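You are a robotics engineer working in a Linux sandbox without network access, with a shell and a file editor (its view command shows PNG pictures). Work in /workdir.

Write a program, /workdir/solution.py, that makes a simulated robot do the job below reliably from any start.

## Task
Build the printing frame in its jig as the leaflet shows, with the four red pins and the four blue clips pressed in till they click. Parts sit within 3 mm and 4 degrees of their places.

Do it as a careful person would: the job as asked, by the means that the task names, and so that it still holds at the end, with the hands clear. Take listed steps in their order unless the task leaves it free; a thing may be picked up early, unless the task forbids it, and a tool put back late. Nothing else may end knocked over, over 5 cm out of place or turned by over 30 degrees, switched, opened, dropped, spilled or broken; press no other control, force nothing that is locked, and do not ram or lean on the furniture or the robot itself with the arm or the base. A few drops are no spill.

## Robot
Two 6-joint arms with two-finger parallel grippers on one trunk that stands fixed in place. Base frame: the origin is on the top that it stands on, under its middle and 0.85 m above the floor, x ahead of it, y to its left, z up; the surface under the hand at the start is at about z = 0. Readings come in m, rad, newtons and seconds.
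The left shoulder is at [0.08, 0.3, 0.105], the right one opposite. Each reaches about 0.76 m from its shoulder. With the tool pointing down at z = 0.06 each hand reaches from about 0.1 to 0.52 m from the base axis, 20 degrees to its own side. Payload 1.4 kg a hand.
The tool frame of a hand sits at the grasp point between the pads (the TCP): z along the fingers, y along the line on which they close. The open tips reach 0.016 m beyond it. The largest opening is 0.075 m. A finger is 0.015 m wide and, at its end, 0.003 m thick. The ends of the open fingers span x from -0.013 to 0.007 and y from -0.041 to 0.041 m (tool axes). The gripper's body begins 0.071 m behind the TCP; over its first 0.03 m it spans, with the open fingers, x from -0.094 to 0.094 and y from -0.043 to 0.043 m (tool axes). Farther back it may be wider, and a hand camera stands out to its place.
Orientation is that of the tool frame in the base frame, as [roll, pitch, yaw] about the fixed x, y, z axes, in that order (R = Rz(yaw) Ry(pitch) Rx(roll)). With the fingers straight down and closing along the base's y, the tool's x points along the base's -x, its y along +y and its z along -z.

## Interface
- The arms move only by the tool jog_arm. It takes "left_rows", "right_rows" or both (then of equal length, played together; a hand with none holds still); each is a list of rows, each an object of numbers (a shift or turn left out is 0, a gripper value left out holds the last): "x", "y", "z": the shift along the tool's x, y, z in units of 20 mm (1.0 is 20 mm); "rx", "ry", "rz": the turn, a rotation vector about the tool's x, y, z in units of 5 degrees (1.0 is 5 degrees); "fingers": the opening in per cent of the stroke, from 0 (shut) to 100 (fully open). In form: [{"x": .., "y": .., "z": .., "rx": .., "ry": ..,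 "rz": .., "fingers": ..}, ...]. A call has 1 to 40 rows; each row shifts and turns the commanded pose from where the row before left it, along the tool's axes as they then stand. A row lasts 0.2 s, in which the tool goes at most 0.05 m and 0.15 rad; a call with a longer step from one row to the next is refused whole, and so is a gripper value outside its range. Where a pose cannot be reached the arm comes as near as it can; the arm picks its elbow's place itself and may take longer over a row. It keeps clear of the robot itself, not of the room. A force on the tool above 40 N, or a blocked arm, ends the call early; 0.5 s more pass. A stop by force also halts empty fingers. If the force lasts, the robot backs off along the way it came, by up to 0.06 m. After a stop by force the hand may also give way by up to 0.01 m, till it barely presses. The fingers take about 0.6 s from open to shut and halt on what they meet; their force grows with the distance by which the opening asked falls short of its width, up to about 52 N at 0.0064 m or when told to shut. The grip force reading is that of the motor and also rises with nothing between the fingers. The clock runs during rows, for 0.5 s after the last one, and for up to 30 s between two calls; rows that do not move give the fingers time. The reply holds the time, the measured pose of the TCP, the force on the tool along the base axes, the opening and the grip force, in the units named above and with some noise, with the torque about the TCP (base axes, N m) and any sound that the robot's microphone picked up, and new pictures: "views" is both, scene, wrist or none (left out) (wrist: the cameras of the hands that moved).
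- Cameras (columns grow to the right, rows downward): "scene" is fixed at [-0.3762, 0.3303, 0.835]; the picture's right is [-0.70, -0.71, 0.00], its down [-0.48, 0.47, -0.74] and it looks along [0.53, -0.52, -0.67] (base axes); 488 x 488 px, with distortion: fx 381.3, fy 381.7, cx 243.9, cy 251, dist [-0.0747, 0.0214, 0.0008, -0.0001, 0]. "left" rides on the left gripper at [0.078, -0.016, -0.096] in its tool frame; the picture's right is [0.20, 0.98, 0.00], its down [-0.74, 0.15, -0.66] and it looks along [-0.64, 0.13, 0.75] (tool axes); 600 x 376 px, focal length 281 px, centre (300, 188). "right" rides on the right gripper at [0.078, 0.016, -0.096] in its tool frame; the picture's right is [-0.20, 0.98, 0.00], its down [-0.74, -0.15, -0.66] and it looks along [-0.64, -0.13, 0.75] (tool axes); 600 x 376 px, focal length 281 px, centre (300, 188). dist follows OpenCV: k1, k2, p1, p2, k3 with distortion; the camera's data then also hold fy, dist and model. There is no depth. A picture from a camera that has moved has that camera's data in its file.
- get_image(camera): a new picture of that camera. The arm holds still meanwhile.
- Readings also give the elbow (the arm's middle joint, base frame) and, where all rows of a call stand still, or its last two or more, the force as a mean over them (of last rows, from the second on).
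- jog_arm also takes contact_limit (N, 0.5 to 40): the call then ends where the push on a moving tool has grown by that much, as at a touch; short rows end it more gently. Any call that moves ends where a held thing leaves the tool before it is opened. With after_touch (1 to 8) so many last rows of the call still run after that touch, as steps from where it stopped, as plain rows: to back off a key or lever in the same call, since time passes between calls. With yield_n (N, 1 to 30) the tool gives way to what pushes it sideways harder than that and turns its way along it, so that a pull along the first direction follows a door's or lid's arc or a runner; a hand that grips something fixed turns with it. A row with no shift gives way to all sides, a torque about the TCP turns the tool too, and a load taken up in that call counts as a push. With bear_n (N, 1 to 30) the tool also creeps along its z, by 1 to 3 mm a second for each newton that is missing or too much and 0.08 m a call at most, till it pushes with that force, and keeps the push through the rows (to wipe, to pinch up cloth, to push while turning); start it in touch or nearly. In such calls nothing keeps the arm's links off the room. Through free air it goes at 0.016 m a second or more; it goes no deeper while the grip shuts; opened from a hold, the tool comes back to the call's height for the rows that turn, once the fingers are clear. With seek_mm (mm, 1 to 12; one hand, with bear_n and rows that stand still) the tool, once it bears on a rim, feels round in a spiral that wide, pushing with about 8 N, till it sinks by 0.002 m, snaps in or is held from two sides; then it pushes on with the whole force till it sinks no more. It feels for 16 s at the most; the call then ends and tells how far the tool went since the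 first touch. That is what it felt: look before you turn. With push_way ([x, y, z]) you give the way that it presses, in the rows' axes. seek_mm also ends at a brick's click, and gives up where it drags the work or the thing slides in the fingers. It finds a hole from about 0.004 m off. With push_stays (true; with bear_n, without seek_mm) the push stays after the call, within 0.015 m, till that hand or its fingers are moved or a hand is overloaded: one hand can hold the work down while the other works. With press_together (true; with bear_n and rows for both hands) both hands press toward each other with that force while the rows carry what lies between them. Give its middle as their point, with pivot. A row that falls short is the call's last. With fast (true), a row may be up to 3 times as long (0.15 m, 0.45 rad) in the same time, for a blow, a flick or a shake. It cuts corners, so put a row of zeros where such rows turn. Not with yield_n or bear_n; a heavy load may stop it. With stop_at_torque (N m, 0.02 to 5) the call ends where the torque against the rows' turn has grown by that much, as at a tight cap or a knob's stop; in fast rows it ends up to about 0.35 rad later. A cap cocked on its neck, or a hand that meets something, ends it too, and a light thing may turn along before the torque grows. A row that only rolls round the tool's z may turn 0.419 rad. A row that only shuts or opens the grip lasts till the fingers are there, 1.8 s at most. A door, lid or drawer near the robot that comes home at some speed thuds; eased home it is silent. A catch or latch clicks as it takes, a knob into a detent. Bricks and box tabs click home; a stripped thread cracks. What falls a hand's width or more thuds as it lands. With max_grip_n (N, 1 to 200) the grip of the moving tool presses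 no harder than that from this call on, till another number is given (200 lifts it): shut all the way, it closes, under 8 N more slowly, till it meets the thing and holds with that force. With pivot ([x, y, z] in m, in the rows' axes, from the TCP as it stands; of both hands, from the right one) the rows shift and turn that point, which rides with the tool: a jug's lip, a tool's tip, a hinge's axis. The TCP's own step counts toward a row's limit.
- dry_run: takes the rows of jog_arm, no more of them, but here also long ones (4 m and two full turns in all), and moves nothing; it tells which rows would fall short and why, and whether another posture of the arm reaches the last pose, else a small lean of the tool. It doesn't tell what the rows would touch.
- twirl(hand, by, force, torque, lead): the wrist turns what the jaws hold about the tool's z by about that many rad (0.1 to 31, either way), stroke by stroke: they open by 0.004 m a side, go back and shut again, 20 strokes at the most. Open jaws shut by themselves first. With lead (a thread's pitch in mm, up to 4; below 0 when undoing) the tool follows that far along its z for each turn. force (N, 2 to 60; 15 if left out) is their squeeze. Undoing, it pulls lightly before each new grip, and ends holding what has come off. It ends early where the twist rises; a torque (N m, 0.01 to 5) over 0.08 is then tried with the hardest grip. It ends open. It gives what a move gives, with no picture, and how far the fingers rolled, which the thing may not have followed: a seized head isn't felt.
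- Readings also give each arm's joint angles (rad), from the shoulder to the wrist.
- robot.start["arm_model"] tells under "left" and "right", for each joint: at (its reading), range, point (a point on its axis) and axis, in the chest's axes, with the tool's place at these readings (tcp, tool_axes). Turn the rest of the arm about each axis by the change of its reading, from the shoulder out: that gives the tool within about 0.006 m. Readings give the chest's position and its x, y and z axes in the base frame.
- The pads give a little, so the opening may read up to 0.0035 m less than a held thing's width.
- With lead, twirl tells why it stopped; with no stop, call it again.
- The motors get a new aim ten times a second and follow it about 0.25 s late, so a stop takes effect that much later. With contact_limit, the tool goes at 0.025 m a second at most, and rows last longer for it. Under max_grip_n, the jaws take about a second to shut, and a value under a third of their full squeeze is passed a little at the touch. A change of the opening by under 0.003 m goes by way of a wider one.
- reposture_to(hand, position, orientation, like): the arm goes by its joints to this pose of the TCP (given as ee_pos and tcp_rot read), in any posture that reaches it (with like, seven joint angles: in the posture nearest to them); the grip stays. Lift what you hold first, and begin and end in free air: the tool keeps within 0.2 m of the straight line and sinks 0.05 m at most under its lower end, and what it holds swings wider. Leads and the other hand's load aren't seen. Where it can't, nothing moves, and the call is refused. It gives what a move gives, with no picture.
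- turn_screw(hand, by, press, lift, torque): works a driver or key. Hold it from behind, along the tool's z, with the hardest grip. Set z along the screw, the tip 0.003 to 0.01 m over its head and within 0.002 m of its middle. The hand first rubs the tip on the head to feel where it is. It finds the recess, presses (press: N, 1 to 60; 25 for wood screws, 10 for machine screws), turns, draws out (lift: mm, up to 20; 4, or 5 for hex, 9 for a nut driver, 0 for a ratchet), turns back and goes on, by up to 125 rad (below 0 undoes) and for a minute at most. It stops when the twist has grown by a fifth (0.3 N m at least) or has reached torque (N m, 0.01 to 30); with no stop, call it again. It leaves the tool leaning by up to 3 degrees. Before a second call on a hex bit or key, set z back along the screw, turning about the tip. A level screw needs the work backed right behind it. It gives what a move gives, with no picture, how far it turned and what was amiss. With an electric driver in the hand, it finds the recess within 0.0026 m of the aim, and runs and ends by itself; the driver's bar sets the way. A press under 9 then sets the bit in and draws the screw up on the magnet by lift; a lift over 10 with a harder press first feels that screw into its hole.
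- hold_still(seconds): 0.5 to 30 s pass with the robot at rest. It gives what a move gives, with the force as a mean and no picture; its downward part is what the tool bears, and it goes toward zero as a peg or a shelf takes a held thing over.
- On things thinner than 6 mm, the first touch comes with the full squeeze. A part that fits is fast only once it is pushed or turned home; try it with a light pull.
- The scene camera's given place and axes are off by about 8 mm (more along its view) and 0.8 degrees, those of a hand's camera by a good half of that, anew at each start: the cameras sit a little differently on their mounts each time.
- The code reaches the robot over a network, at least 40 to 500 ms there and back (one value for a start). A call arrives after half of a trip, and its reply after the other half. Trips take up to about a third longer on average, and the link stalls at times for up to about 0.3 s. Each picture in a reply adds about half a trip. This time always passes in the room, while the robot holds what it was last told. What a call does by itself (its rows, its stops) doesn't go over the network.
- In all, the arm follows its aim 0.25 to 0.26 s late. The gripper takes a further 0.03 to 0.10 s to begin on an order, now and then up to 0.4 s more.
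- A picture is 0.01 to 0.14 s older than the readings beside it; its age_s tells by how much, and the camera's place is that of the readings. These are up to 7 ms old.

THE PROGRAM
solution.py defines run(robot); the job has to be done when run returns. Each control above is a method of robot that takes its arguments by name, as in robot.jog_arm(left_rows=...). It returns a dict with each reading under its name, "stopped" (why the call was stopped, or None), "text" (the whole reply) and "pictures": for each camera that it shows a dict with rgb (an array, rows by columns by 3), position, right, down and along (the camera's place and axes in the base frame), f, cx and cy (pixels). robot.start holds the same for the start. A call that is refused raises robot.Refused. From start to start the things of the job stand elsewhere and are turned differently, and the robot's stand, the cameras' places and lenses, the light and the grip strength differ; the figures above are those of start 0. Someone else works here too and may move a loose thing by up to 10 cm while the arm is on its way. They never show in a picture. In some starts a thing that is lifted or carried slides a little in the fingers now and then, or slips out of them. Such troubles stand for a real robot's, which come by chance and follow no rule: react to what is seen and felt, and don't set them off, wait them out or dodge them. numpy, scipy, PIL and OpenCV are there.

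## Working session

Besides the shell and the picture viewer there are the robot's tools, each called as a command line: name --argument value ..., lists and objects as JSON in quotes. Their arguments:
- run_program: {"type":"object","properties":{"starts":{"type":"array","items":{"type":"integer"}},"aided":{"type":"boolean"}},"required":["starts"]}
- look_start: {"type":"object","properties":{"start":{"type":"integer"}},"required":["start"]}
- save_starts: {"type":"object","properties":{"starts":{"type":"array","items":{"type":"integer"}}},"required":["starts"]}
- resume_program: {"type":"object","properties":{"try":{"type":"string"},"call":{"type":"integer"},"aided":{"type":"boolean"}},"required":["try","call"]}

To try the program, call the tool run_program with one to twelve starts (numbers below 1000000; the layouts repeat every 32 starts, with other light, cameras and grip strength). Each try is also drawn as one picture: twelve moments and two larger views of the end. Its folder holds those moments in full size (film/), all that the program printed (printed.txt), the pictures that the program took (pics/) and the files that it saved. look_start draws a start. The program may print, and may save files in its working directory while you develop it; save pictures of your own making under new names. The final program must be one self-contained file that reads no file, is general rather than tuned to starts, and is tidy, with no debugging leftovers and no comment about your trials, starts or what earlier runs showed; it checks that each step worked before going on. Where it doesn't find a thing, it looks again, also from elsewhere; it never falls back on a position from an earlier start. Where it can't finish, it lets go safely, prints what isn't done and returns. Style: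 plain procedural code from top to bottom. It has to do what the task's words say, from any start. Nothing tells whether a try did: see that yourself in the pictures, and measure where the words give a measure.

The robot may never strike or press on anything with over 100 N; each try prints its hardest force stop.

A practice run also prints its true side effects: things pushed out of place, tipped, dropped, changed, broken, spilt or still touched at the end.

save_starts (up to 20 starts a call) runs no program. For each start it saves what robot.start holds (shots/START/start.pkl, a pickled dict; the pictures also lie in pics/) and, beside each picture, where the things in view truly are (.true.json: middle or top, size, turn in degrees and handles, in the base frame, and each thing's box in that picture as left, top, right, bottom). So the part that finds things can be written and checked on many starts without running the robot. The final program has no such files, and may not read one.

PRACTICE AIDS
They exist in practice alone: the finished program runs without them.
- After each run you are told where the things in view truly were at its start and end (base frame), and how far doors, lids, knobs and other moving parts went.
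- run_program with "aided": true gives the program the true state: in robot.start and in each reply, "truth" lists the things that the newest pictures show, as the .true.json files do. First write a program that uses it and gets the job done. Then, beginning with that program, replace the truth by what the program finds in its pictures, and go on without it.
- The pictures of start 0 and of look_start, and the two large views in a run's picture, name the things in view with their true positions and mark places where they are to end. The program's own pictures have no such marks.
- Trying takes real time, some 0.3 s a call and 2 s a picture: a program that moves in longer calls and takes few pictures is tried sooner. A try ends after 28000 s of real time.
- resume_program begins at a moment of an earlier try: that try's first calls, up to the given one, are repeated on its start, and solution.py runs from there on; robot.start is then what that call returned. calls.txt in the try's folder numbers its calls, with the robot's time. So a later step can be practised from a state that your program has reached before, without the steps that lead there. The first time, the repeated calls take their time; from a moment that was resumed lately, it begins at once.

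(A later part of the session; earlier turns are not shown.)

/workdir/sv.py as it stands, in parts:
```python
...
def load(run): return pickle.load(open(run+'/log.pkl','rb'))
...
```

```bash
cd /workdir && cat src/60_handling.py src/80_run.py; cat devrun.py x2.py
```

```text
# ---------------------------------------------------------------- measuring at close range

def others_than(job, part):
    return [other for other in [job.jig, *job.parts]
            if other is not part and not (part.kind == "frame" and other.kind in IN_FRAME)]


def refit(job, views, part, guess, doubt, reaches=(7, 16, 35), enough=0.8):
    """Fits a part near where it is thought to be, casting wider if need be."""
    fits = []
    for reach in reaches:
        fits.append(best_fit(part.kind, views, [guess], doubt * max(1, reach / 10), reach, others_than(job, part), enough - 0.1))
        if fits[-1].quality > enough:
            break
    return max(fits, key=lambda seen: seen.quality)


def anchor(job, view):
    """Corrects a view's poses by where it shows the work, and returns what takes them back to the arm's."""
    seen = refit(job, [view], job.work, job.work.pose, np.array([1.5, 1.5, 1.5, 5, 5, 5]) * 1e-3, (6, 12), 0.7)
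    if not is_good(seen, 0.45, 40):
        return np.eye(4)
    drift = seen.pose @ inverse(job.work.pose)
    view.tool, view.camera, view.slack = inverse(drift) @ view.tool, inverse(drift) @ view.camera, 0.2
    return drift


def measure_grip(job, arm, view):
    """Notes how the load sits in the fingers. It lies flat between the pads, but may slide or swing along them."""
    if arm.gap < EMPTY_GAP:
        raise Stuck(f"the {arm.load.kind} has slipped out of the fingers")
    slip = between(np.eye(4), arm.grip @ inverse(arm.planned_grip)) * (1, 0, 1, 0, 1, 0)
    guess = nudged(np.eye(4), slip) @ arm.planned_grip
    doubt = carried_over(guess) * (2.5 * MM, 1 * MM, 2.5 * MM, 0.005 if "bar" in arm.load.kind else 0.03, 0.08, 0.02)
    seen = refit(job, [view], arm.load, view.tool @ guess, doubt, (3, 7, 16, 35), 0.58)
    if is_good(seen, 0.42, 7):
        arm.grip = inverse(view.tool) @ seen.pose
    arm.load.pose = view.tool @ arm.grip


def lose(job, part):
    """Gives up a part's pose, so that it will be searched for."""
    job.parts[:] = [other for other in job.parts if other is not part]
    job.last_loss = middle(part)[:2]


def sits(kind, place, frame):
    """Whether a part with this pose has gone into its place."""
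    corners = SHAPES[kind].corners if kind != "pin" else np.array([(0, 0, 2), (0, 0, 27)]) * MM
    turns = np.arange(SAME_TURNED[kind]) * 2 * np.pi / SAME_TURNED[kind]
    shifts = min((placed(inverse(place) @ frame @ flat_pose(0, 0, 0, turn), corners) - corners for turn in turns),
                 key=lambda shifts: length(shifts).max())
    way = WAYS_IN[kind]
    return np.abs(shifts[:, :2]).max() < way.leeway and -6 * MM - way.catch < shifts[:, 2].min() <= shifts[:, 2].max() < way.depth


# ---------------------------------------------------------------- picking up

def pick(job, part, seat):
    """Looks at a part from just above, grasps it, lifts it and measures it in the fingers."""
    course = plan(job, part, seat, job.arms)
    arm = course.arm
    make_way(job, arm)
    for _ in range(3):
        travel(arm, backed_off(part.pose @ course.grasp.pose, HOVER), opening=course.grasp.opening, picture=True)
        seen = refit(job, [look(arm)], part, part.pose, np.r_[3 * MM, 3 * MM, 2 * MM, 0.6 * KINDS[part.kind].doubt[3:]])
        if not is_good(seen):
            lose(job, part)
            raise Stuck(f"the {part.kind} is no longer where it was")
        part.pose = tidied(part.kind, seen.pose)
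        course = plan(job, part, seat, [arm])
        tool = part.pose @ course.grasp.pose
        if miss(arm, backed_off(tool, HOVER)) < 12 * MM:
            break
    else:
        travel(arm, backed_off(tool, HOVER))
    higher, above = backed_off(tool, 32 * MM), backed_off(tool, 18 * MM)
    arrive(arm, above, line(arm, tool_of(arm), higher) + line(arm, higher, above), 4 * MM, opening=course.grasp.opening)
    arrive(arm, tool, line(arm, tool_of(arm), tool, 5 * MM), 5 * MM, free=False)
    send(arm, [], opening=0)
    if abs(arm.gap - course.grasp.width) > 5 * MM:
        raise Stuck(f"the fingers missed the {part.kind}")
    arm.load, arm.picked_at, arm.planned_grip = part, tool_of(arm), inverse(course.grasp.held)
    arm.grip, part.seat = inverse(tool_of(arm)) @ tool @ arm.planned_grip, None
    drive(arm, line(arm, tool_of(arm), backed_off(tool, 35 * MM), 6 * MM), picture=True)
    measure_grip(job, arm, look(arm))
    return course


# ---------------------------------------------------------------- putting down

def sight_goal(job, arm, goal):
    """Measures the load and its seat in one picture, and returns the goal's pose as this arm has it."""
    view = look(arm)
    measure_grip(job, arm, view)
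    drift = anchor(job, view)
    arm.load.pose, base = view.tool @ arm.grip, goal.seat.base
    sight = (view.camera - goal.pose)[:3, 3]
    if base is not job.work and sight[2] > 0.55 * length(sight):
        seen = refit(job, [view], base, base.pose, np.array([1.2, 1.2, 0.3, 3, 2, 8]) * 1e-3, (4, 8), 0.7)
        if is_good(seen, 0.5) and length(between(base.pose, seen.pose)[:3]) < 5 * MM:
            return drift @ seen.pose @ goal.offset
    return drift @ base.pose @ goal.offset


def line_up(job, arm, goal, step):
    """Brings the load to this step from its goal, with a look from close by. Returns the goal's pose."""
    for _ in range(4):
        place = sight_goal(job, arm, goal)
        tool = place @ step @ inverse(arm.grip)
        if miss(arm, tool) < 3 * MM:
            break
        drive(arm, line(arm, tool_of(arm), tool, 6 * MM), picture=True)
    settle(arm, tool, WAYS_IN[arm.load.kind].aim, 8)
    return place


def let_go(arm):
    """Opens the fingers a little and lifts them clear, with a picture."""
    if arm.load:
        arm.load.pose, arm.load = tool_of(arm) @ arm.grip, None
    send(arm, [], opening=arm.gap + LET_GO_GAP + 3 * MM)
    drive(arm, line(arm, tool_of(arm), backed_off(tool_of(arm), HOVER), 8 * MM), picture=True)


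def put_down(job, arm, goal):
    """Takes the load to a free place and lowers it there."""
    travel(arm, raised(goal.pose, 15 * MM) @ inverse(arm.grip), picture=True)
    measure_grip(job, arm, look(arm))
    drive(arm, line(arm, tool_of(arm), raised(goal.pose, -1 * MM) @ inverse(arm.grip), 4 * MM), free=False)


def put_in(job, arm, goal):
    """Takes the load to its seat and lowers it until it is seen to have gone in.
    Each further try allows for the last one's miss, and aims a little elsewhere."""
    kind, allowance = arm.load.kind, np.zeros(2)
    half_turn = flat_pose(0, 0, 0, np.pi * (kind == "mesh" and inverse(arm.grip)[0, 3] < 0))
    steps = half_turn @ WAYS_IN[kind].steps @ half_turn
    travel(arm, raised(goal.pose @ steps[0], 14 * MM) @ inverse(arm.grip), picture=True)
    for attempt in range(8):
        aside = flat_pose(*allowance + 0.2 * MM * attempt * np.array([np.cos(2.4 * attempt), np.sin(2.4 * attempt)]), 0)
        place = line_up(job, arm, goal, aside @ steps[0])
        tools = [tool_of(arm)] + [place @ aside @ step @ inverse(arm.grip) for step in steps[1:]]
        with contextlib.suppress(Stuck):
            drive(arm, sum((line(arm, *pair, 2.5 * MM) for pair in zip(tools, tools[1:])), []), free=False, picture=True)
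        place = sight_goal(job, arm, goal)
        held = tool_of(arm) @ arm.grip
        if sits(kind, place, held):
            return
        allowance = np.clip(allowance - 0.4 * between(place, held)[:2], -1.5 * MM, 1.5 * MM)
        lift = (place @ steps[0])[2, 3] + 6 * MM - lowest(held, SHAPES[kind].corners)
        drive(arm, line(arm, tool_of(arm), raised(tool_of(arm), max(lift, 6 * MM)), 4 * MM), picture=True)
    raise Stuck(f"the {kind} does not go into its place")


def check_seat(job, views, part, seat):
    """Measures a part that has been let go, and notes whether it sits in its seat."""
    for view in views:
        anchor(job, view)
    seen = refit(job, views, part, part.pose, np.array([2, 2, 3, 30, 30, 20]) * 1e-3)
    part.seat, place = None, seat_pose(seat)
    if is_good(seen, 0.5):
        part.pose = seen.pose
        if sits(part.kind, raised(place, WAYS_IN[part.kind].catch), part.pose):
            part.seat, part.home = seat, not WAYS_IN[part.kind].catch
    if part.seat and seat.base is job.jig:
        seen = refit(job, views, part, levelled(part.pose, place[2, 3]), np.array([2, 2, 0.2, 1, 1, 20]) * 1e-3, (4,))
        part.pose = levelled(seen.pose, place[2, 3])


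def inspect(job, part, seat):
    """Looks at a part from several sides to tell whether it sits in its seat."""
    views = []
    for _ in range(3):
        views.append(look_down_on(job, middle(part), 0.13 + part.shape.size, views))
    check_seat(job, views, part, seat)


# ---------------------------------------------------------------- pressing

HELD_FORCES, FORCES = (10, 16, 20, 24), (12, 18, 22, 26, 30, 34, 38)
PRESSES = np.array([flat_pose(0, 0, 0, spin * DEG) @ pose(turn=(0, np.pi + tilt * DEG, 0))
                    @ pose((np.clip(tilt / 2, -5, 5) * MM - 2.35 * MM, 0, -TIP - 0.5 * MM))
                    for spin in range(0, 360, 15) for tilt in (0, 6, -6, 12, -12, 20, -20, 28, -28)])


def bearing(arm, angles):
    """How far the aim has to lie beyond these angles for each newton that the fingertips press down."""
    frames = links(arm, angles)
    return -jacobian(frames, placed(frames[-1], (2.35 * MM, 0, TIP)))[2] / STIFFNESS


def top_of(part):
    return pose(placed(part.pose, (0, 0, part.shape.corners[:, 2].max())))


def plan_press(job, part):
    """The arm, and the tool's pose from the part's top, that suit pressing best."""
    room, options = room_round(job, part), []
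    for arm in job.arms:
        tools = top_of(part) @ PRESSES
        for cost, angles, press_pose in zip(pose_costs(arm, tools, 0.0, room), angles_for(arm, tools), PRESSES):
            if np.isfinite(cost) and joint_room(arm, angles + (push := 30 * bearing(arm, angles))) > 0.03:
                cost += (length(push[3:]) / 0.12) ** 2 + 1.5 * arm.parked + 0.15 * length(angles - angles_of(arm))
                options.append((cost, arm, press_pose))
    if not options:
        raise Stuck(f"no way to press the {part.kind} was found")
    return min(options, key=lambda option: option[0])[1:]


def heard(job, sound):
    return sum(arm.sounds.count(sound) for arm in job.arms)


def has_clicked(job):
    return heard(job, "snap") > job.clicks


def bear_down(job, arm, forces):
    """Pushes down with each force in turn until there is a click, and eases off."""
    touching, per_newton = arm.aim, bearing(arm, angles_of(arm))
    with contextlib.suppress(Stuck):
        for force in forces:
            if not has_clicked(job):
                send(arm, list(np.linspace(arm.aim, touching + force * per_newton, 3)[1:]), rest=2)
        send(arm, list(np.linspace(arm.aim, touching + 3 * per_newton, 5)[1:]))


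def press(job, part, seat):
    """Presses a part with the shut fingertips. If it stays high without a click, it has to be put in anew."""
    arm, press_pose = plan_press(job, part)
    make_way(job, arm)
    travel(arm, raised(top_of(part) @ press_pose, 16 * MM), opening=0, picture=True)
    tool = anchor(job, look(arm)) @ top_of(part) @ press_pose
    settle(arm, raised(tool, 6 * MM), 1.2 * MM, 4)
    drive(arm, line(arm, tool_of(arm), raised(tool, -3 * MM), 3 * MM), free=False)
    bear_down(job, arm, FORCES)
    drive(arm, line(arm, tool_of(arm), raised(tool, HOVER), 6 * MM), free=False, picture=not has_clicked(job))
    if not has_clicked(job):
        check_seat(job, [look(arm)], part, seat)
        if middle(part)[2] - placed(seat_pose(seat), part.shape.middle)[2] > 5 * MM:
            part.seat = None
        raise Stuck(f"the {part.kind} did not click")
# ---------------------------------------------------------------- the job

def new_job(robot):
    """work is what the next part goes into, clicks counts those of the parts that are known to be home."""
    job = SimpleNamespace(arms=[new_arm(robot, name) for name in ("right", "left")], jig=None, work=None, parts=[],
                          ground=None, last_loss=None, clicks=0)
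    for arm in job.arms:
        arm.walls = walls_round((0.25, -0.3), job.arms)
    return job


def free_hands(job):
    """After a mishap: puts back what a hand still holds, and lifts the hands clear."""
    for arm in job.arms:
        if arm.load:
            send(arm, [], opening=0)
        if arm.load and arm.gap < EMPTY_GAP:
            arm.load.pose = tool_of(arm) @ arm.grip
            lose(job, arm.load)
            arm.load = None
        if arm.load:
            travel(arm, backed_off(arm.picked_at, 30 * MM))
            drive(arm, line(arm, tool_of(arm), raised(arm.picked_at, 0.5 * MM), 5 * MM), free=False)
            let_go(arm)
        elif not arm.parked and lowest(tool_of(arm), bulk(arm)) < 50 * MM:
            let_go(arm)


def move_part(job, part, seat):
    """Takes a loose part into its seat, or else to a place from which that can be done."""
    course = pick(job, part, seat)
    arm = course.arm
    goal = best_goal(job, arm, seat, course)
    (put_in if goal.seat else put_down)(job, arm, goal)
    upright = tool_of(arm)[2, 2] < -np.cos(23 * DEG) and abs(course.grasp.held[0, 3]) < 8 * MM
    if goal.seat and WAYS_IN[part.kind].catch and upright:
        bear_down(job, arm, HELD_FORCES)
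    let_go(arm)
    if goal.seat and part.kind != "mesh" and not has_clicked(job):
        check_seat(job, [look(arm)], part, seat)


def fill_seat(job, seats):
    """Gets a part home in the first of these seats, trying anew after mishaps."""
    seat, part, mishap, vain_searches = seats[0], None, None, 0
    for _ in range(16):
        if vain_searches == 2:
            break
        try:
            free_hands(job)
            if part and near_seat(part, seat) and has_clicked(job):
                part.pose, part.seat, part.home, job.clicks = seat_pose(seat), seat, True, heard(job, "snap")
            if not any(part is other for other in job.parts):
                if job.last_loss is not None or not loose(job, seat.kind):
                    search(job, [seat.kind])
                    vain_searches += not loose(job, seat.kind)
                part = choose_part(job, loose(job, seat.kind), seats)
            if near_seat(part, seat) and not part.seat:
                inspect(job, part, seat)
                part.failures += not part.seat
            if part.home:
                return
            if part.seat:
                press(job, part, seat)
            else:
                move_part(job, part, seat)
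        except (Stuck, job.arms[0].robot.Refused) as trouble:
            mishap = trouble
            for arm in job.arms:
                arm.setbacks.append(tool_of(arm))
            if part:
                part.failures += 1
                if not (part.seat or near_seat(part, seat)):
                    if part.failures % 3 == 0:
                        lose(job, part)
                    part = None
    raise Stuck(mishap or f"the {seat.kind} does not stay in its place")


def press_again(job):
    """If a pin or clip was heard to pop out, presses them in turn until as many have clicked anew."""
    pressed = [(part, part.seat) for part in stock(job, "clip") + stock(job, "pin")]
    for part, seat in 2 * pressed:
        job.clicks = heard(job, "snap")
        if job.clicks - heard(job, "pop") < len(pressed):
            with contextlib.suppress(Stuck):
                press(job, part, seat)
    if heard(job, "snap") - heard(job, "pop") < len(pressed):
        raise Stuck("a pin or clip has come undone")


def run(robot):
    job = new_job(robot)
    try:
        survey(job)
        for kind in PLACES:
            seats = seats_for(job, kind)
            for first in range(len(seats)):
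                fill_seat(job, seats[first:])
        press_again(job)
    except (Stuck, robot.Refused) as trouble:
        print("Gave up:", trouble)
    finish(job)


def finish(job):
    """Lets go, takes the hands clear, and tells what is left undone."""
    for step, subject in [(free_hands, job)] + [(park, arm) for arm in job.arms]:
        try:
            step(subject)
        except (Stuck, job.arms[0].robot.Refused) as trouble:
            print("The hands may not be clear:", trouble)
    undone = {kind: KINDS[kind].count - sum(part.home for part in stock(job, kind)) for kind in PLACES}
    print("Not fitted: " + ", ".join(f"{count} x {kind}" for kind, count in undone.items() if count)
          if any(undone.values()) else "The frame is built.")
"""dev helpers appended to the built program"""
import pickle,time,sys,os,copy
np.set_printoptions(precision=4,suppress=True,linewidth=200)
DEV=SimpleNamespace(n=0,t=0,log=[],f=None,last=None,view=None,stuck=0,cap=14)
def tr(*a):
    if DEV.f is None: DEV.f=open('trace.txt','w')
    print('%d %.0fs'%(DEV.n,DEV.t),*a,file=DEV.f,flush=True)
def mm(v,d=1): return ' '.join('%.*f'%(d,x*1000) for x in np.ravel(v))
def st(v): return mm(v[:3])+' | '+' '.join('%.1f'%(x/DEG) for x in v[3:])
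class Rec:
    def __init__(s,robot): s.r=robot; s.start=robot.start; s.Refused=robot.Refused
    def __getattr__(s,n):
        if n=='r' or n.startswith('__'): raise AttributeError(n)
        def f(**k):
            r=getattr(s.r,n)(**k); DEV.n+=1; DEV.t=r.get('t',DEV.t); DEV.last=r
            DEV.log.append(('call',DEV.n,n,k,{a:b for a,b in r.items() if a!='pictures'}))
            if r.get('stopped'): tr('STOPPED',r['stopped'])
            for a in r:
                if 'hear' in a: tr('SOUND',r[a])
            if 'short by' in r['text']: tr('SHORT',[l for l in r['text'].split('\n') if 'short by' in l][0][-110:])
            return r
        return f
def save_log(): pickle.dump(DEV.log,open('log.pkl','wb'))
def slim(job):
    j=copy.copy(job); j.arms=[copy.copy(a) for a in job.arms]
    for a in j.arms: a.robot=None; a.picture=None; a.reply=None; a.walls=None
    j.ground=np.packbits(job.ground>0) if job.ground is not None else None
    return j
class P(pickle.Pickler):
    def persistent_id(s,o):
        if isinstance(o,SimpleNamespace) and hasattr(o,'pieces'): return [k for k,v in SHAPES.items() if v is o][0]
class U(pickle.Unpickler):
    def persistent_load(s,k): return SHAPES[k]
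def checkpoint(job,tag,extra=None):
    P(open('ck_%d.pkl'%DEV.n,'wb')).dump((slim(job),extra)); tr('CHECKPOINT',tag)
def unpack(path):
    job,extra=U(open(path,'rb')).load()
    job.ground=np.float32(np.unpackbits(job.ground)[:MAP_X.size].reshape(MAP_X.shape)*BOARD)
    for a in job.arms: a.walls=walls_round(job.jig.pose[:2,3],job.arms); a.__dict__.setdefault("setbacks",[])
    job.__dict__.setdefault('work',job.jig)
    for a in job.arms: a.__dict__.setdefault('sounds','')
    for p in job.parts: p.__dict__.setdefault('home',bool(p.seat))
    return job,extra
def restore(robot,path):
    job,extra=unpack(path); DEV.n=int(path.split('_')[-1][:-4])
    for a in job.arms: a.robot=robot; take_readings(a,robot.start); regain(a); a.bias*=0; a.picture=None
    return job,extra
def wrap(name,after):
    f=globals()[name]
    def g(*a,**k):
        r=f(*a,**k); after(r,*a,**k); return r
    globals()[name]=g
def _look(v,arm):
    v.n=DEV.n; v.name=arm.name; v.gap=arm.gap
    DEV.log.append(('view',DEV.n,arm.name,dict(tool=v.tool,camera=v.camera,gap=arm.gap,readings=v.readings,way=v.way,focal=v.focal,centre=v.centre)))
def _refit(s,job,views,part,guess,*a,**k):
  tr('  fit',part.kind,'pic',*[v.n for v in views],'q%.2f/%d'%(s.quality,s.hits),st(between(guess,s.pose)))
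  for view in views:
    DEV.log.append(('fit',view.n,view.name,dict(kind=part.kind,guess=guess,pose=s.pose,tool=view.tool,camera=view.camera,doubt=a[0],q=s.quality,others=[(o.kind,o.pose) for o in others_than(job,part)])))
def _drive(r,arm,path,*a,**k):
    if len(path): tr('  drive',arm.name[0],len(path),'err',st(between(tool_at(arm,path[-1]),tool_of(arm))),'dq',mm(angles_of(arm)-path[-1],0),'bias',mm(arm.bias,0),'way',''.join('-0+'[int(w)+1] for w in arm.way))
def _plan(c,job,part,seats,arms):
    g=c.grasp; tr('plan',part.kind,mm(middle(part),0),'tilt %.0f'%(tilt_of(part.pose)/DEG),c.arm.name,'cost %.1f'%c.cost,'skew %.0f'%(length(between(g.pose,g.held)[3:])/DEG),'tooltilt %.0f'%(180-tilt_of(part.pose@g.pose)/DEG),'open',mm(g.opening,0),len(c.goals))
wrap('look',_look); wrap('refit',_refit); wrap('drive',_drive); wrap('plan',_plan)
wrap('measure_grip',lambda r,job,arm,view: tr('  grip gap',mm(arm.gap),'mid',mm(placed(arm.grip,arm.load.shape.middle))))
wrap('sight_goal',lambda t,job,arm,goal: tr('  at',st(between(t,tool_of(arm)@arm.grip))))
wrap('sits',lambda r,kind,place,frame: tr('sits',kind,r,st(between(place,frame))))
wrap('plan_press',lambda r,job,part: tr('press',r[0].name,'tilt %.0f'%(180-tilt_of(r[1])/DEG)))
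wrap('best_goal',lambda g,job,arm,seats,c: tr('goal',mm(g.pose[:3,3],0),'seat' if g.seat else 'station'))
def _send(r,arm,aims,**k):
    if k.get('rest')==2: tr('  push',mm(tool_of(arm)[:3,3]),arm.reply[arm.name+'_force'])
wrap('send',_send)
def _init(s,*a):
    Exception.__init__(s,*a); tr('STUCK',*a); DEV.stuck+=1
    if DEV.stuck>DEV.cap: print('too many:',*a); raise SystemExit
Stuck.__init__=_init
wrap('survey',lambda r,job: [tr('found',p.kind,mm(middle(p),0),'yaw %.0f tilt %.0f'%(yaw_of(p.pose)/DEG,tilt_of(p.pose)/DEG)) for p in [job.jig]+job.parts])
wrap('sight_jig',lambda s,view,guess: tr('  jig',view.n,s and 'q%.2f/%d '%(s.quality,s.hits)+st(between(guess,s.pose))))
wrap('calibrate',lambda r,job,arm,d: tr('errors',*[mm(arm.errors[s],0)+' /' for s in(AT_FOOT,ZERO,MOUNT)]))
def truth(reply,name): return [t for t in reply.get('truth',[]) if name in t['name']]

def carry_on(robot,job,seats=None,until=None):
    try:
        for kind in PLACES:
            done=sum(p.home for p in stock(job,kind))
            if done==KINDS[kind].count: continue
            if not seats or seats[0].kind!=kind: seats=seats_for(job,kind)[done:]
            while seats:
                fill_seat(job,seats); seats=seats[1:]; checkpoint(job,kind,seats)
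            if kind==until: break
        else: press_again(job)
    except (Stuck,robot.Refused) as e: print('GAVE UP',e)
    finish(job)
def run(robot):
    robot=Rec(robot)
    try:
        job=new_job(robot); survey(job); checkpoint(job,'survey'); carry_on(robot,job)
    finally: save_log()
```

```bash
cd /workdir && cat t22.py; cat tt.py; cat tf.sh; grep -n "mesh" runs/027_start81/trace.txt | grep -v "fit mesh" | head -40
```

```text
# sits lines with the truth of a named thing
import sys,pickle,glob
run=glob.glob('runs/*'+sys.argv[1])[0]; word=sys.argv[2]; kind=sys.argv[3]
T={e[1]:[t for t in e[4].get('truth',[]) if word in t['name']] for e in pickle.load(open(run+'/log.pkl','rb')) if e[0]=='call'}
for l in open(run+'/trace.txt'):
    if 'sits '+kind in l:
        n=int(l.split()[0]); print(l.strip(),'   ',[([round(c*1e3) for c in t['centre']],t['yaw'],t['tilt'],round(t['foot_top_z'][0]*1e3)) for t in T[n] if len(T[n])==1 or t['centre'][2]>.03])
# python3 tt.py run word [from to] : truth changes of things whose name has the word
import pickle,sys,glob
run=glob.glob('runs/*'+sys.argv[1])[0]; a,b=(int(x) for x in (sys.argv[3:5] or (0,9999)))
last={}
for e in pickle.load(open(run+'/log.pkl','rb')):
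    if e[0]=='call' and e[4].get('truth') and a<=e[1]<=b:
        s=[(t['name'].split()[0][:5],*[round(x*1000) for x in t['centre']],'yaw',t.get('yaw'),'tilt',t.get('tilt'),'foot',round(t.get('foot_top_z',[0])[0]*1000)) for t in e[4]['truth'] if any(w in t['name'] for w in sys.argv[2].split(',')) and 'board' not in t['name']]
        n=[x for x in s if x not in last]
        for x in n: last[x]=1
        if n: print(e[1],' ; '.join(' '.join(map(str,x)) for x in n))
#!/bin/bash
# tf.sh RUN [from] [to] : short trace
grep -v " drive\|  jig\|found\|fit jig\|fit frame\|grip gap\|  fit\|push" runs/*$1/trace.txt | awk -v a=${2:-0} -v b=${3:-9999} '$1>=a && $1<=b' | cut -c1-${W:-110}
71:55 310s found mesh 364 -6 15 yaw 4 tilt 0
427:216 716s plan mesh 364 -6 15 tilt 0 right cost 1.4 skew 0 tooltilt 0 open 20 2
430:217 721s plan mesh 364 -4 14 tilt 0 right cost 1.2 skew 0 tooltilt 0 open 20 2
457:229 747s sits mesh False 3.2 -0.6 1.9 | 0.4 -0.9 -0.4
475:234 759s sits mesh False 2.1 -0.5 2.4 | 0.7 -0.6 -0.3
492:238 769s sits mesh False 1.7 -0.5 2.0 | 0.6 -0.8 -0.3
508:241 778s sits mesh False 1.7 -0.5 2.1 | 0.2 -0.5 -0.3
524:244 786s sits mesh False 1.6 -0.4 2.1 | 0.6 -0.7 -0.4
542:249 798s sits mesh False 2.9 -0.4 1.8 | 0.3 -0.8 -0.4
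562:256 811s sits mesh False 0.4 -0.3 1.7 | 0.1 -0.6 -0.6
583:264 826s sits mesh False 2.0 -0.5 2.1 | 0.6 -0.8 -0.4
585:265 828s STUCK the mesh does not go into its place
589:270 842s plan mesh 364 -5 15 tilt 0 right cost 4.7 skew 0 tooltilt 10 open 20 2
592:271 845s plan mesh 364 -5 14 tilt 0 right cost 4.6 skew 0 tooltilt 10 open 20 2
617:281 869s sits mesh False 2.0 -0.6 1.3 | 0.9 -1.1 -0.3
634:285 878s sits mesh False 0.8 -0.5 2.0 | 0.8 -0.7 -0.4
651:289 888s sits mesh False 0.7 -0.5 2.4 | 1.0 -0.7 -0.4
668:293 898s sits mesh False 0.2 -0.4 2.5 | 0.9 -0.6 -0.5
684:296 907s sits mesh False 0.1 -0.4 2.2 | 0.8 -0.7 -0.4
702:301 918s sits mesh False 0.6 -0.3 2.5 | 0.8 -0.7 -0.5
719:305 928s sits mesh False 0.1 -0.0 2.3 | 0.6 -0.6 -0.5
735:308 937s sits mesh False 0.3 -0.5 2.3 | 1.2 -0.9 -0.4
737:309 939s STUCK the mesh does not go into its place
741:314 952s plan mesh 365 -4 17 tilt 1 right cost 5.0 skew 0 tooltilt 21 open 28 2
744:315 956s plan mesh 365 -3 14 tilt 0 right cost 4.7 skew 0 tooltilt 20 open 28 2
769:325 980s sits mesh True 0.7 0.1 0.9 | 0.5 -0.3 -0.0
778:330 1000s sits mesh True 1.6 0.4 -1.0 | -0.1 0.2 -180.0
779:330 1000s CHECKPOINT mesh
```

```bash
cd /workdir && ./tf.sh 027_start81 215 250 | cut -c1-190
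```

```text
216 716s CHECKPOINT pin
216 716s plan mesh 364 -6 15 tilt 0 right cost 1.4 skew 0 tooltilt 0 open 20 2
217 721s plan mesh 364 -4 14 tilt 0 right cost 1.2 skew 0 tooltilt 0 open 20 2
224 732s goal 252 -306 36 seat
225 738s   at 0.9 4.1 28.9 | 2.8 -1.7 -0.1
226 740s   at 1.2 3.6 16.0 | 2.5 -1.8 -0.1
229 747s   at 3.2 -0.6 1.9 | 0.4 -0.9 -0.4
229 747s sits mesh False 3.2 -0.6 1.9 | 0.4 -0.9 -0.4
230 750s   at 0.8 -1.4 19.8 | -0.4 0.4 0.3
231 752s   at 0.6 4.9 14.1 | 2.1 -1.7 0.1
234 759s   at 2.1 -0.5 2.4 | 0.7 -0.6 -0.3
234 759s sits mesh False 2.1 -0.5 2.4 | 0.7 -0.6 -0.3
235 761s   at 0.2 -2.7 20.3 | -0.1 0.3 0.1
236 763s   at 0.9 3.8 16.8 | 2.8 -1.9 -0.0
238 769s   at 1.7 -0.5 2.0 | 0.6 -0.8 -0.3
238 769s sits mesh False 1.7 -0.5 2.0 | 0.6 -0.8 -0.3
239 771s   at -0.3 -2.3 20.2 | -0.1 0.2 0.1
240 773s   at 1.1 4.4 15.9 | 2.7 -2.0 -0.2
241 778s   at 1.7 -0.5 2.1 | 0.2 -0.5 -0.3
241 778s sits mesh False 1.7 -0.5 2.1 | 0.2 -0.5 -0.3
242 780s   at 0.0 -1.8 19.4 | -0.2 0.4 0.2
243 782s   at -0.0 4.3 15.0 | 2.4 -1.9 -0.0
244 786s   at 1.6 -0.4 2.1 | 0.6 -0.7 -0.4
244 786s sits mesh False 1.6 -0.4 2.1 | 0.6 -0.7 -0.4
245 789s   at -1.1 -1.7 20.0 | -0.3 0.2 0.2
246 791s   at 1.8 4.8 15.9 | 2.6 -1.8 -0.1
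249 798s   at 2.9 -0.4 1.8 | 0.3 -0.8 -0.4
249 798s sits mesh False 2.9 -0.4 1.8 | 0.3 -0.8 -0.4
250 800s   at 0.6 -2.3 20.4 | -0.3 0.2 0.0
```

```bash
cd /workdir && python3 t22.py 027_start81 yellow mesh | cut -c1-170; python3 tt.py 027_start81 yellow,bar 215 250 | cut -c1-260; python3 - <<'E'
import pickle
for e in pickle.load(open('runs/027_start81/log.pkl','rb')):
    if e[0]=='call' and e[1]==229:
        for t in e[4]['truth']: print(t)
E
```

```text
229 747s sits mesh False 3.2 -0.6 1.9 | 0.4 -0.9 -0.4     [([261, -303, 46], -90.0, 1, 37)]
234 759s sits mesh False 2.1 -0.5 2.4 | 0.7 -0.6 -0.3     [([261, -301, 47], -90.0, 1, 37)]
238 769s sits mesh False 1.7 -0.5 2.0 | 0.6 -0.8 -0.3     [([261, -301, 47], -90.0, 1, 37)]
241 778s sits mesh False 1.7 -0.5 2.1 | 0.2 -0.5 -0.3     [([261, -301, 47], -90.0, 1, 38)]
244 786s sits mesh False 1.6 -0.4 2.1 | 0.6 -0.7 -0.4     [([261, -300, 47], -90.0, 1, 37)]
249 798s sits mesh False 2.9 -0.4 1.8 | 0.3 -0.8 -0.4     [([261, -302, 46], -90.0, 1, 37)]
256 811s sits mesh False 0.4 -0.3 1.7 | 0.1 -0.6 -0.6     [([261, -299, 46], -91.0, 1, 37)]
264 826s sits mesh False 2.0 -0.5 2.1 | 0.6 -0.8 -0.4     [([261, -300, 47], -90.0, 1, 37)]
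281 869s sits mesh False 2.0 -0.6 1.3 | 0.9 -1.1 -0.3     [([260, -300, 46], -90.0, 1, 36)]
285 878s sits mesh False 0.8 -0.5 2.0 | 0.8 -0.7 -0.4     [([261, -299, 47], -90.0, 1, 37)]
289 888s sits mesh False 0.7 -0.5 2.4 | 1.0 -0.7 -0.4     [([261, -299, 47], -90.0, 1, 37)]
293 898s sits mesh False 0.2 -0.4 2.5 | 0.9 -0.6 -0.5     [([261, -299, 47], -90.0, 1, 37)]
296 907s sits mesh False 0.1 -0.4 2.2 | 0.8 -0.7 -0.4     [([261, -298, 47], -90.0, 1, 37)]
301 918s sits mesh False 0.6 -0.3 2.5 | 0.8 -0.7 -0.5     [([261, -299, 47], -90.0, 1, 37)]
305 928s sits mesh False 0.1 -0.0 2.3 | 0.6 -0.6 -0.5     [([261, -298, 47], -90.0, 1, 37)]
308 937s sits mesh False 0.3 -0.5 2.3 | 1.2 -0.9 -0.4     [([261, -299, 47], -90.0, 1, 37)]
325 980s sits mesh True 0.7 0.1 0.9 | 0.5 -0.3 -0.0     [([261, -298, 45], -90.0, 0, 37)]
330 1000s sits mesh True 1.6 0.4 -1.0 | -0.1 0.2 -180.0     [([261, -298, 44], -90.0, 0, 36)]
215 long 177 -300 32 yaw -90.0 tilt 0 foot 16 ; short 263 -185 28 yaw 180.0 tilt 0 foot 16 ; long 347 -300 32 yaw 90.0 tilt 0 foot 16 ; short 262 -415 28 yaw 0.0 tilt 0 foot 16 ; yello 373 1 16 yaw 4.0 tilt 0 foot 8
223 yello 374 1 16 yaw 4.0 tilt 0 foot 8
224 yello 370 -1 42 yaw 5.0 tilt 1 foot 32
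225 yello 265 -301 73 yaw -90.0 tilt 3 foot 60
226 yello 264 -301 60 yaw -90.0 tilt 3 foot 46
227 yello 265 -302 59 yaw -90.0 tilt 3 foot 44
228 yello 264 -303 59 yaw -90.0 tilt 3 foot 45
229 short 262 -185 28 yaw 180.0 tilt 0 foot 16 ; yello 261 -303 46 yaw -90.0 tilt 1 foot 37
230 yello 260 -300 64 yaw -90.0 tilt 1 foot 55
231 yello 266 -300 59 yaw -90.0 tilt 3 foot 45
232 yello 264 -300 58 yaw -90.0 tilt 3 foot 44
233 yello 265 -300 59 yaw -90.0 tilt 3 foot 44
234 long 176 -299 32 yaw -90.0 tilt 0 foot 16 ; short 261 -184 28 yaw 180.0 tilt 0 foot 16 ; yello 261 -301 47 yaw -90.0 tilt 1 foot 37
235 yello 259 -299 65 yaw -90.0 tilt 0 foot 57
236 yello 264 -300 61 yaw -90.0 tilt 3 foot 46
237 yello 264 -300 59 yaw -90.0 tilt 3 foot 44
239 yello 259 -299 64 yaw -90.0 tilt 0 foot 56
240 yello 265 -300 60 yaw -90.0 tilt 3 foot 45
241 yello 261 -301 47 yaw -90.0 tilt 1 foot 38
242 yello 259 -299 64 yaw -90.0 tilt 0 foot 55
243 yello 265 -299 59 yaw -90.0 tilt 3 foot 45
244 yello 261 -300 47 yaw -90.0 tilt 1 foot 37
245 yello 260 -298 64 yaw -90.0 tilt 0 foot 56
246 yello 266 -301 60 yaw -90.0 tilt 3 foot 46
247 yello 265 -301 59 yaw -90.0 tilt 3 foot 44
248 yello 263 -301 59 yaw -90.0 tilt 3 foot 44
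249 yello 261 -302 46 yaw -90.0 tilt 1 foot 37
250 yello 259 -299 65 yaw -90.0 tilt 0 foot 56
{'name': 'long frame bar', 'centre': [0.177, -0.3, 0.032], 'size': [0.26, 0.03, 0.032], 'yaw': -90.0, 'tilt': 0, 'foot_top_z': [0.016, 0.048]}
{'name': 'short frame bar', 'centre': [0.262, -0.185, 0.028], 'size': [0.2, 0.03, 0.024], 'yaw': 180.0, 'tilt': 0, 'foot_top_z': [0.016, 0.04]}
{'name': 'long frame bar', 'centre': [0.347, -0.3, 0.032], 'size': [0.26, 0.03, 0.032], 'yaw': 90.0, 'tilt': 0, 'foot_top_z': [0.016, 0.048]}
{'name': 'short frame bar', 'centre': [0.262, -0.415, 0.028], 'size': [0.2, 0.03, 0.024], 'yaw': 0.0, 'tilt': 0, 'foot_top_z': [0.016, 0.04]}
{'name': 'yellow mesh panel', 'centre': [0.261, -0.303, 0.046], 'size': [0.21, 0.15, 0.015], 'yaw': -90.0, 'tilt': 1, 'foot_top_z': [0.037, 0.056]}
{'name': 'red corner pin', 'centre': [0.347, -0.415, 0.035], 'size': [0.018, 0.018, 0.033], 'yaw': -42.0, 'tilt': 0, 'foot_top_z': [0.018, 0.051]}
{'name': 'blue mesh clip', 'centre': [0.086, -0.617, 0.005], 'size': [0.06, 0.022, 0.01], 'yaw': 144.0, 'tilt': 0, 'foot_top_z': [0.0, 0.01]}
{'name': 'red corner pin', 'centre': [0.348, -0.185, 0.035], 'size': [0.018, 0.018, 0.033], 'yaw': 71.0, 'tilt': 1, 'foot_top_z': [0.018, 0.052]}
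{'name': 'blue mesh clip', 'centre': [0.341, -0.754, 0.011], 'size': [0.06, 0.022, 0.01], 'yaw': 129.0, 'tilt': 12, 'foot_top_z': [0.0, 0.023]}
{'name': 'red corner pin', 'centre': [0.177, -0.185, 0.035], 'size': [0.018, 0.018, 0.033], 'yaw': 21.0, 'tilt': 0, 'foot_top_z': [0.018, 0.051]}
{'name': 'blue mesh clip', 'centre': [0.534, -0.68, 0.006], 'size': [0.06, 0.022, 0.01], 'yaw': 95.0, 'tilt': 0, 'foot_top_z': [0.001, 0.011]}
{'name': 'red corner pin', 'centre': [0.176, -0.415, 0.035], 'size': [0.018, 0.018, 0.033], 'yaw': 15.0, 'tilt': 1, 'foot_top_z': [0.019, 0.052]}
{'name': 'blue mesh clip', 'centre': [0.455, -0.653, 0.013], 'size': [0.06, 0.022, 0.01], 'yaw': 90.0, 'tilt': 0, 'foot_top_z': [0.008, 0.018]}
{'name': 'frame jig', 'centre': [0.262, -0.3, 0.013], 'size': [0.29, 0.23, 0.025], 'yaw': -90.0, 'tilt': 0, 'foot_top_z': [0.0, 0.025]}
{'name': 'mesh panel board', 'centre': [0.339, -0.018, 0.016], 'size': [0.24, 0.27, 0.032], 'yaw': -90.0, 'tilt': 0, 'foot_top_z': [0.0, 0.032]}
{'name': 'printing frame leaflet', 'centre': [0.602, -0.19, 0.133], 'size': [0.42, 0.193, 0.265], 'yaw': -90.0, 'tilt': 0, 'foot_top_z': [0.0, 0.265]}
```

```bash
cd /workdir && awk '$1>=217 && $1<=234' runs/027_start81/trace.txt | cut -c1-170
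```

```text
217 721s   drive r 21 err -1.1 -0.8 -0.4 | 0.1 -0.1 -0.0 dq 1 3 -6 1 -1 -0 bias -1 -1 2 -6 -2 1 way +++---
217 721s   fit mesh pic 217 q0.94/203 0.2 2.3 -0.8 | 0.3 -0.3 -0.0
217 721s plan mesh 364 -4 14 tilt 0 right cost 1.2 skew 0 tooltilt 0 open 20 2
218 723s   drive r 6 err -0.8 -1.0 -2.2 | 0.4 -0.5 -0.3 dq 0 -8 2 -5 -1 -4 bias -1 1 2 -5 -2 2 way +++--+
219 724s   drive r 2 err 0.8 1.2 -1.0 | -0.1 0.2 0.3 dq 1 -2 -1 6 -1 7 bias -1 1 2 -6 -2 0 way ++-+-+
220 726s   drive r 2 err -0.5 -0.5 0.0 | 0.3 -0.1 0.1 dq 1 -0 0 -4 -3 3 bias -1 1 2 -5 -2 -0 way -+----
221 727s   drive r 5 err -0.7 -0.8 -1.0 | 0.2 -0.1 0.0 dq -0 -0 -4 1 -1 -0 bias -1 1 2 -5 -2 -0 way -++-+-
222 728s   drive r 2 err -0.6 -0.8 -0.8 | 0.2 -0.0 0.0 dq 0 1 -5 2 -2 0 bias -1 1 2 -5 -2 -0 way -++-+-
224 732s   drive r 7 err 2.1 2.5 4.2 | -1.1 0.5 -0.1 dq -2 7 8 3 11 -4 bias -1 -0 -0 -6 -2 -0 way ---++-
224 732s   fit mesh pic 224 q0.91/132 0.0 -0.9 -0.6 | 0.2 0.1 -0.2
224 732s   grip gap 11.2 mid 2.6 -97.0 14.8
224 732s goal 252 -306 36 seat
225 738s   drive r 25 err -1.8 0.5 0.3 | -0.2 -0.3 0.3 dq -2 2 -2 -6 1 2 bias -0 -1 0 -4 -2 -1 way -++--+
225 738s   fit mesh pic 225 q0.94/137 0.1 -0.2 -0.1 | 0.0 0.2 -0.2
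225 738s   grip gap 11.2 mid 2.5 -97.1 14.7
225 738s   fit frame pic 225 q1.00/79 -1.0 0.0 -0.4 | -0.0 0.0 -0.2
225 738s   at 0.9 4.1 28.9 | 2.8 -1.7 -0.1
226 740s   drive r 4 err -1.3 1.0 -0.8 | -0.1 -0.2 0.1 dq 1 1 -5 -0 1 3 bias -0 -1 2 -4 -3 -2 way -++---
226 740s   fit mesh pic 226 q0.93/134 -0.1 -0.4 -0.1 | -0.2 0.2 -0.2
226 740s   grip gap 11.2 mid 2.6 -96.9 14.4
226 740s   fit frame pic 226 q1.00/72 -1.1 0.0 -0.6 | -0.0 0.0 -0.1
226 740s   at 1.2 3.6 16.0 | 2.5 -1.8 -0.1
227 742s   drive r 2 err -1.4 0.5 -0.1 | -0.1 -0.1 0.0 dq -1 3 -4 -2 1 -1 bias -0 -2 3 -4 -3 -2 way --+---
228 743s   drive r 2 err 0.8 -0.5 -0.3 | -0.0 0.1 -0.2 dq -0 -3 1 2 1 -4 bias -0 -1 2 -4 -3 -2 way +-++--
229 747s   drive r 19 err -0.6 -2.4 -1.7 | 1.0 -0.3 0.1 dq 2 -3 -5 9 -19 4 bias -0 -1 2 -4 -3 -2 way -++-+-
229 747s   fit mesh pic 229 q0.94/136 0.0 -0.4 -0.3 | 0.0 0.0 -0.2
229 747s   grip gap 11.2 mid 2.6 -97.0 14.4
229 747s   fit frame pic 229 q0.93/157 -0.2 -0.6 -0.5 | 0.0 -0.1 0.0
229 747s   at 3.2 -0.6 1.9 | 0.4 -0.9 -0.4
229 747s sits mesh False 3.2 -0.6 1.9 | 0.4 -0.9 -0.4
230 750s   drive r 7 err 2.1 1.6 1.0 | -1.1 1.0 -0.6 dq -5 5 2 2 23 -16 bias -0 -2 2 -5 -3 -2 way ---++-
230 750s   fit mesh pic 230 q0.94/136 0.0 -0.4 0.1 | 0.1 0.1 -0.2
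230 750s   grip gap 11.2 mid 2.7 -97.0 14.2
230 750s   fit frame pic 230 q0.81/112 -0.8 0.2 -0.0 | 0.1 0.1 -0.0
230 750s   at 0.8 -1.4 19.8 | -0.4 0.4 0.3
231 752s   drive r 4 err -2.2 0.8 0.5 | -0.3 0.0 0.0 dq -4 8 -6 -4 5 -4 bias 1 -4 3 -4 -4 -1 way +-+--+
231 752s   fit mesh pic 231 q0.93/134 -0.1 -0.5 0.0 | -0.2 0.0 -0.2
231 752s   grip gap 11.2 mid 2.7 -96.9 14.1
231 752s   fit frame pic 231 q0.83/74 -0.4 -0.0 0.0 | -0.1 0.1 -0.1
231 752s   at 0.6 4.9 14.1 | 2.1 -1.7 0.1
232 753s   drive r 2 err -0.7 0.5 1.0 | -0.3 0.4 -0.1 dq -4 9 -4 -1 7 -4 bias 2 -7 4 -4 -6 0 way +-+--+
233 754s   drive r 2 err -0.9 0.3 0.6 | 0.0 0.1 -0.1 dq -0 6 -3 -1 0 -1 bias 2 -8 5 -4 -6 1 way +-+--+
234 759s   drive r 19 err 0.3 -2.8 -1.8 | 0.8 -0.5 0.1 dq 1 -10 1 6 -16 3 bias 2 -8 5 -4 -6 1 way -++-+-
234 759s   fit mesh pic 234 q0.93/136 -0.0 -0.4 -0.2 | 0.0 -0.0 -0.3
234 759s   grip gap 11.2 mid 2.7 -97.0 14.2
234 759s   fit frame pic 234 q0.93/155 0.6 0.0 -0.9 | 0.1 -0.1 0.0
234 759s   at 2.1 -0.5 2.4 | 0.7 -0.6 -0.3
234 759s sits mesh False 2.1 -0.5 2.4 | 0.7 -0.6 -0.3
```

```bash
cd /workdir && awk '$1>=478 && $1<=497' runs/027_start82/trace.txt | cut -c1-170; python3 tt.py 027_start82 clip,fabric 470 500 | cut -c1-300; ls runs/027_start82/pics | awk -F_ '$1>=478 && $1<=497' | grep png | tr '\n' ' '
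```

```text
478 1426s   drive r 18 err 0.2 -0.2 0.4 | 0.3 -0.1 0.2 dq 1 4 -4 5 -1 5 bias -3 -7 11 -8 0 -3 way --++++
478 1426s   fit frame pic 476 q0.65/99 0.7 0.3 -0.4 | -0.0 -0.2 -0.1
478 1426s   fit frame pic 477 q0.80/156 -0.5 0.3 -1.3 | 0.0 -0.1 -0.0
478 1426s   fit frame pic 478 q0.77/252 0.2 1.1 0.3 | -0.0 0.1 0.1
478 1426s   fit clip pic 476 477 478 q0.84/377 2.6 0.3 1.3 | -0.7 -0.1 -0.4
478 1426s sits clip True -0.1 -0.0 -0.4 | 1.1 2.0 -179.7
478 1426s press right tilt 12
479 1431s   drive r 13 err -1.1 0.8 0.4 | -0.2 -0.1 0.3 dq -1 2 -1 -4 1 3 bias -2 -8 11 -7 0 -4 way +++---
479 1431s   fit frame pic 479 q0.49/85 -0.9 0.9 0.1 | -0.1 0.2 0.2
480 1433s   drive r 3 err -1.2 0.5 -0.2 | -0.3 0.0 0.0 dq -3 1 -2 -2 5 -4 bias -2 -8 12 -6 -1 -3 way +++---
481 1434s   drive r 2 err 0.6 -0.4 0.2 | 0.3 0.0 0.0 dq 2 2 -1 3 -5 3 bias -2 -8 12 -7 0 -4 way ++++-+
482 1436s SOUND snap
482 1436s   drive r 4 err -1.3 0.4 -2.5 | -0.0 0.1 0.1 dq -2 2 -13 13 2 0 bias -2 -8 12 -7 0 -4 way -++-+-
484 1440s SOUND pop
484 1440s   drive r 9 err 1.1 -0.2 1.0 | 0.1 0.4 -0.2 dq -1 4 0 3 4 -2 bias -2 -8 12 -7 0 -4 way +--++-
484 1440s CHECKPOINT clip
484 1440s plan clip 550 -591 6 tilt 1 right cost 4.1 skew 0 tooltilt 29 open 38 2
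486 1450s   drive r 32 err -11.6 5.1 25.9 | -3.3 -0.1 -1.7 dq -3 60 -6 6 -20 -4 bias -2 -12 14 -9 4 -2 way -++---
486 1450s   fit clip pic 486 q0.21/33 0.8 3.4 -0.1 | 15.1 4.7 7.6
486 1450s STUCK the clip is no longer where it was
488 1452s   drive r 3 err -2.2 -8.4 9.7 | 1.1 1.2 0.7 dq 3 12 28 -67 -13 1 bias -2 -15 10 -5 4 -2 way -+-+--
489 1455s STOPPED stopped in row 7 (right hand): the arm was blocked; the commanded pose is now the measured one
490 1456s STUCK the right arm was stopped: stopped in row 7 (right hand): the arm was blocked; the commanded pose is now the measured one
491 1458s   drive r 8 err 4.0 3.8 -5.4 | -0.0 -0.3 0.0 dq -3 -11 -10 23 6 -1 bias -1 -12 12 -9 3 -2 way --++--
493 1472s   drive r 40 err 1.5 -0.8 -2.7 | -0.5 0.1 -0.2 dq 0 -15 15 -11 -0 2 bias -1 -8 9 -6 3 -3 way --+-++
494 1479s   drive r 17 err -1.2 -0.8 -1.2 | 0.0 0.0 -0.1 dq -3 -7 11 -3 1 -5 bias 0 -6 6 -5 3 -1 way -+-+--
494 1479s plan clip 404 -687 14 tilt 0 right cost 3.1 skew 0 tooltilt 20 open 38 2
495 1484s   drive r 13 err 0.6 0.3 -2.7 | -0.4 0.6 -0.2 dq -3 -11 12 -11 7 -3 bias 1 -3 3 -3 1 -1 way --+-++
495 1484s   fit clip pic 495 q1.00/122 0.4 0.5 1.1 | 1.3 0.2 0.1
495 1484s plan clip 404 -687 15 tilt 0 right cost 2.8 skew 0 tooltilt 20 open 38 2
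496 1487s   drive r 6 err 0.5 1.0 -0.1 | -0.2 0.2 0.2 dq -0 -1 2 -6 2 5 bias 1 -3 2 -1 0 -1 way +++--+
497 1488s   drive r 2 err -0.0 -1.0 1.2 | 0.1 -0.1 0.2 dq 2 -2 7 -3 -1 4 bias 1 -3 1 -0 0 -2 way ++-+--
470 blue 393 -299 62 yaw 90.0 tilt 1 foot 56 ; blue 330 -676 13 yaw -102.0 tilt 0 foot 8 ; blue 424 -681 13 yaw -169.0 tilt 0 foot 8 ; blue 569 -585 6 yaw -89.0 tilt 1 foot 0
471 blue 395 -301 60 yaw 90.0 tilt 1 foot 54
472 blue 393 -301 58 yaw 90.0 tilt 1 foot 52
473 blue 393 -300 47 yaw 90.0 tilt 1 foot 41
474 blue 394 -300 46 yaw 90.0 tilt 0 foot 41
482 blue 394 -300 46 yaw 90.0 tilt 1 foot 40
485 blue 576 -587 5 yaw -82.0 tilt 1 foot 0 ; dotte 606 -733 1 yaw None tilt None foot 0 ; fabri 670 -442 0 yaw None tilt None foot 0
486 blue 576 -587 5 yaw -83.0 tilt 0 foot 0
487 blue 579 -587 5 yaw -87.0 tilt 0 foot 0
489 blue 561 -589 5 yaw -78.0 tilt 0 foot 0 ; dotte 603 -733 1 yaw None tilt None foot 0
478_right.png 481_right.png 483_right.png 484_right.png 485_right.png 486_right.png 487_right.png 490_right.png 491_right.png 492_right.png 493_right.png 494_right.png 495_right.png 496_right.png 497_right.png 
```

```bash
cd /workdir && python3 - <<'E'
import json,glob,collections
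S=collections.defaultdict(list)
for k in range(32):
    T={}
    for f in glob.glob(f'shots/{k}/pics/*.true.json'):
        d=json.load(open(f))
        for t in (d if isinstance(d,list) else d.get('things',d)):
            T[(t['name'],tuple(t['centre']))]=t
    jig=[t for t in T.values() if t['name']=='frame jig']
    j=jig[0]['centre'] if jig else None
    for t in T.values():
        if not any(w in t['name'] for w in ('pin','clip','bar','yellow')) or 'board' in t['name'] or 'rack' in t['name']:
            S[t['name']].append((k,[round((a-b)*1000) for a,b in zip(t['centre'][:2],j)] if j else None,[round(a*1000) for a in t['centre'][:2]],[round(a*1000) for a in t['size']],t.get('yaw')))
for n,v in S.items():
    print(n,len(v)); 
    for x in v[:5]: print('   ',x)
E
```

```text
Traceback (most recent call last):
  File "<stdin>", line 13, in <module>
KeyError: 'size'
```

```bash
cd /workdir && python3 - <<'E'
import cv2,numpy as np,pickle
r='runs/027_start82/'
ims=[cv2.imread(r+'pics/%d_right.png'%k) for k in (484,485,486,487,490,491)]
cv2.imwrite('v/a.png',np.vstack([np.hstack(ims[i:i+2]) for i in (0,2,4)]))
for e in pickle.load(open(r+'log.pkl','rb')):
    if e[0]=='call' and 483<=e[1]<=492:
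        x=e[4]; print(e[1],e[2],len(e[3].get('right_rows',[])),x['right_ee_pos'],x['right_force'],x['right_finger_gap'],x['right_joint angles'],e[3].get('views'))
E
grep -n "" runs/027_start82/calls.txt | sed -n 483,492p | cut -c1-200
```

```text
483 jog_arm 5 [0.4007, -0.3062, 0.0704] [0.5, 0.9, 9.6] 0.0 [-0.045, 0.188, 0.0, 1.822, 0.904, 1.698, 0.77] none
484 jog_arm 10 [0.3979, -0.3033, 0.1156] [0.3, -0.3, -1.0] 0.0 [-0.038, 0.166, 0.0, 1.669, 1.086, 1.695, 0.768] none
485 jog_arm 40 [0.5577, -0.5906, 0.0388] [7.4, -1.0, 1.6] 0.038 [-0.33, 1.162, 0.0, 0.55, 1.244, 2.054, -1.911] none
486 jog_arm 2 [0.5587, -0.5915, 0.039] [3.5, 0.5, 0.7] 0.038 [-0.33, 1.152, 0.0, 0.574, 1.22, 2.054, -1.913] wrist
487 jog_arm 1 [0.5625, -0.5938, 0.0495] [-4.0, 1.7, -1.8] 0.049 [-0.332, 1.14, 0.0, 0.565, 1.208, 2.059, -1.913] none
488 jog_arm 4 [0.5703, -0.5962, 0.0573] [-19.5, 8.4, 1.0] 0.0491 [-0.326, 1.204, 0.0, 0.417, 1.267, 2.072, -1.911] wrist
489 jog_arm 16 [0.5617, -0.593, 0.0575] [-0.1, -0.3, 0.7] 0.0 [-0.326, 1.161, 0.0, 0.496, 1.267, 2.077, -1.916] wrist
490 reposture_to 0 [0.5573, -0.5915, 0.0365] [6.3, -2.2, 0.2] 0.0 [-0.326, 1.199, 0.0, 0.494, 1.281, 2.077, -1.916] None
491 jog_arm 9 [0.5364, -0.6184, 0.1265] [3.4, 0.2, 0.5] 0.0 [-0.358, 1.047, 0.0, 0.515, 1.312, 2.208, -1.967] wrist
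492 jog_arm 40 [0.5062, -0.5175, 0.1199] [5.2, -3.3, 1.9] 0.0 [-0.579, 0.635, 0.0, 1.07, 1.016, 1.368, 0.738] none
483:483 1437.4 s jog_arm
484:484 1440.0 s jog_arm
485:485 1448.8 s jog_arm
486:486 1449.9 s jog_arm
487:487 1451.1 s jog_arm
488:488 1452.5 s jog_arm
489:489 1454.7 s jog_arm
490:490 1455.6 s reposture_to
491:491 1458.2 s jog_arm
492:492 1467.8 s jog_arm
```

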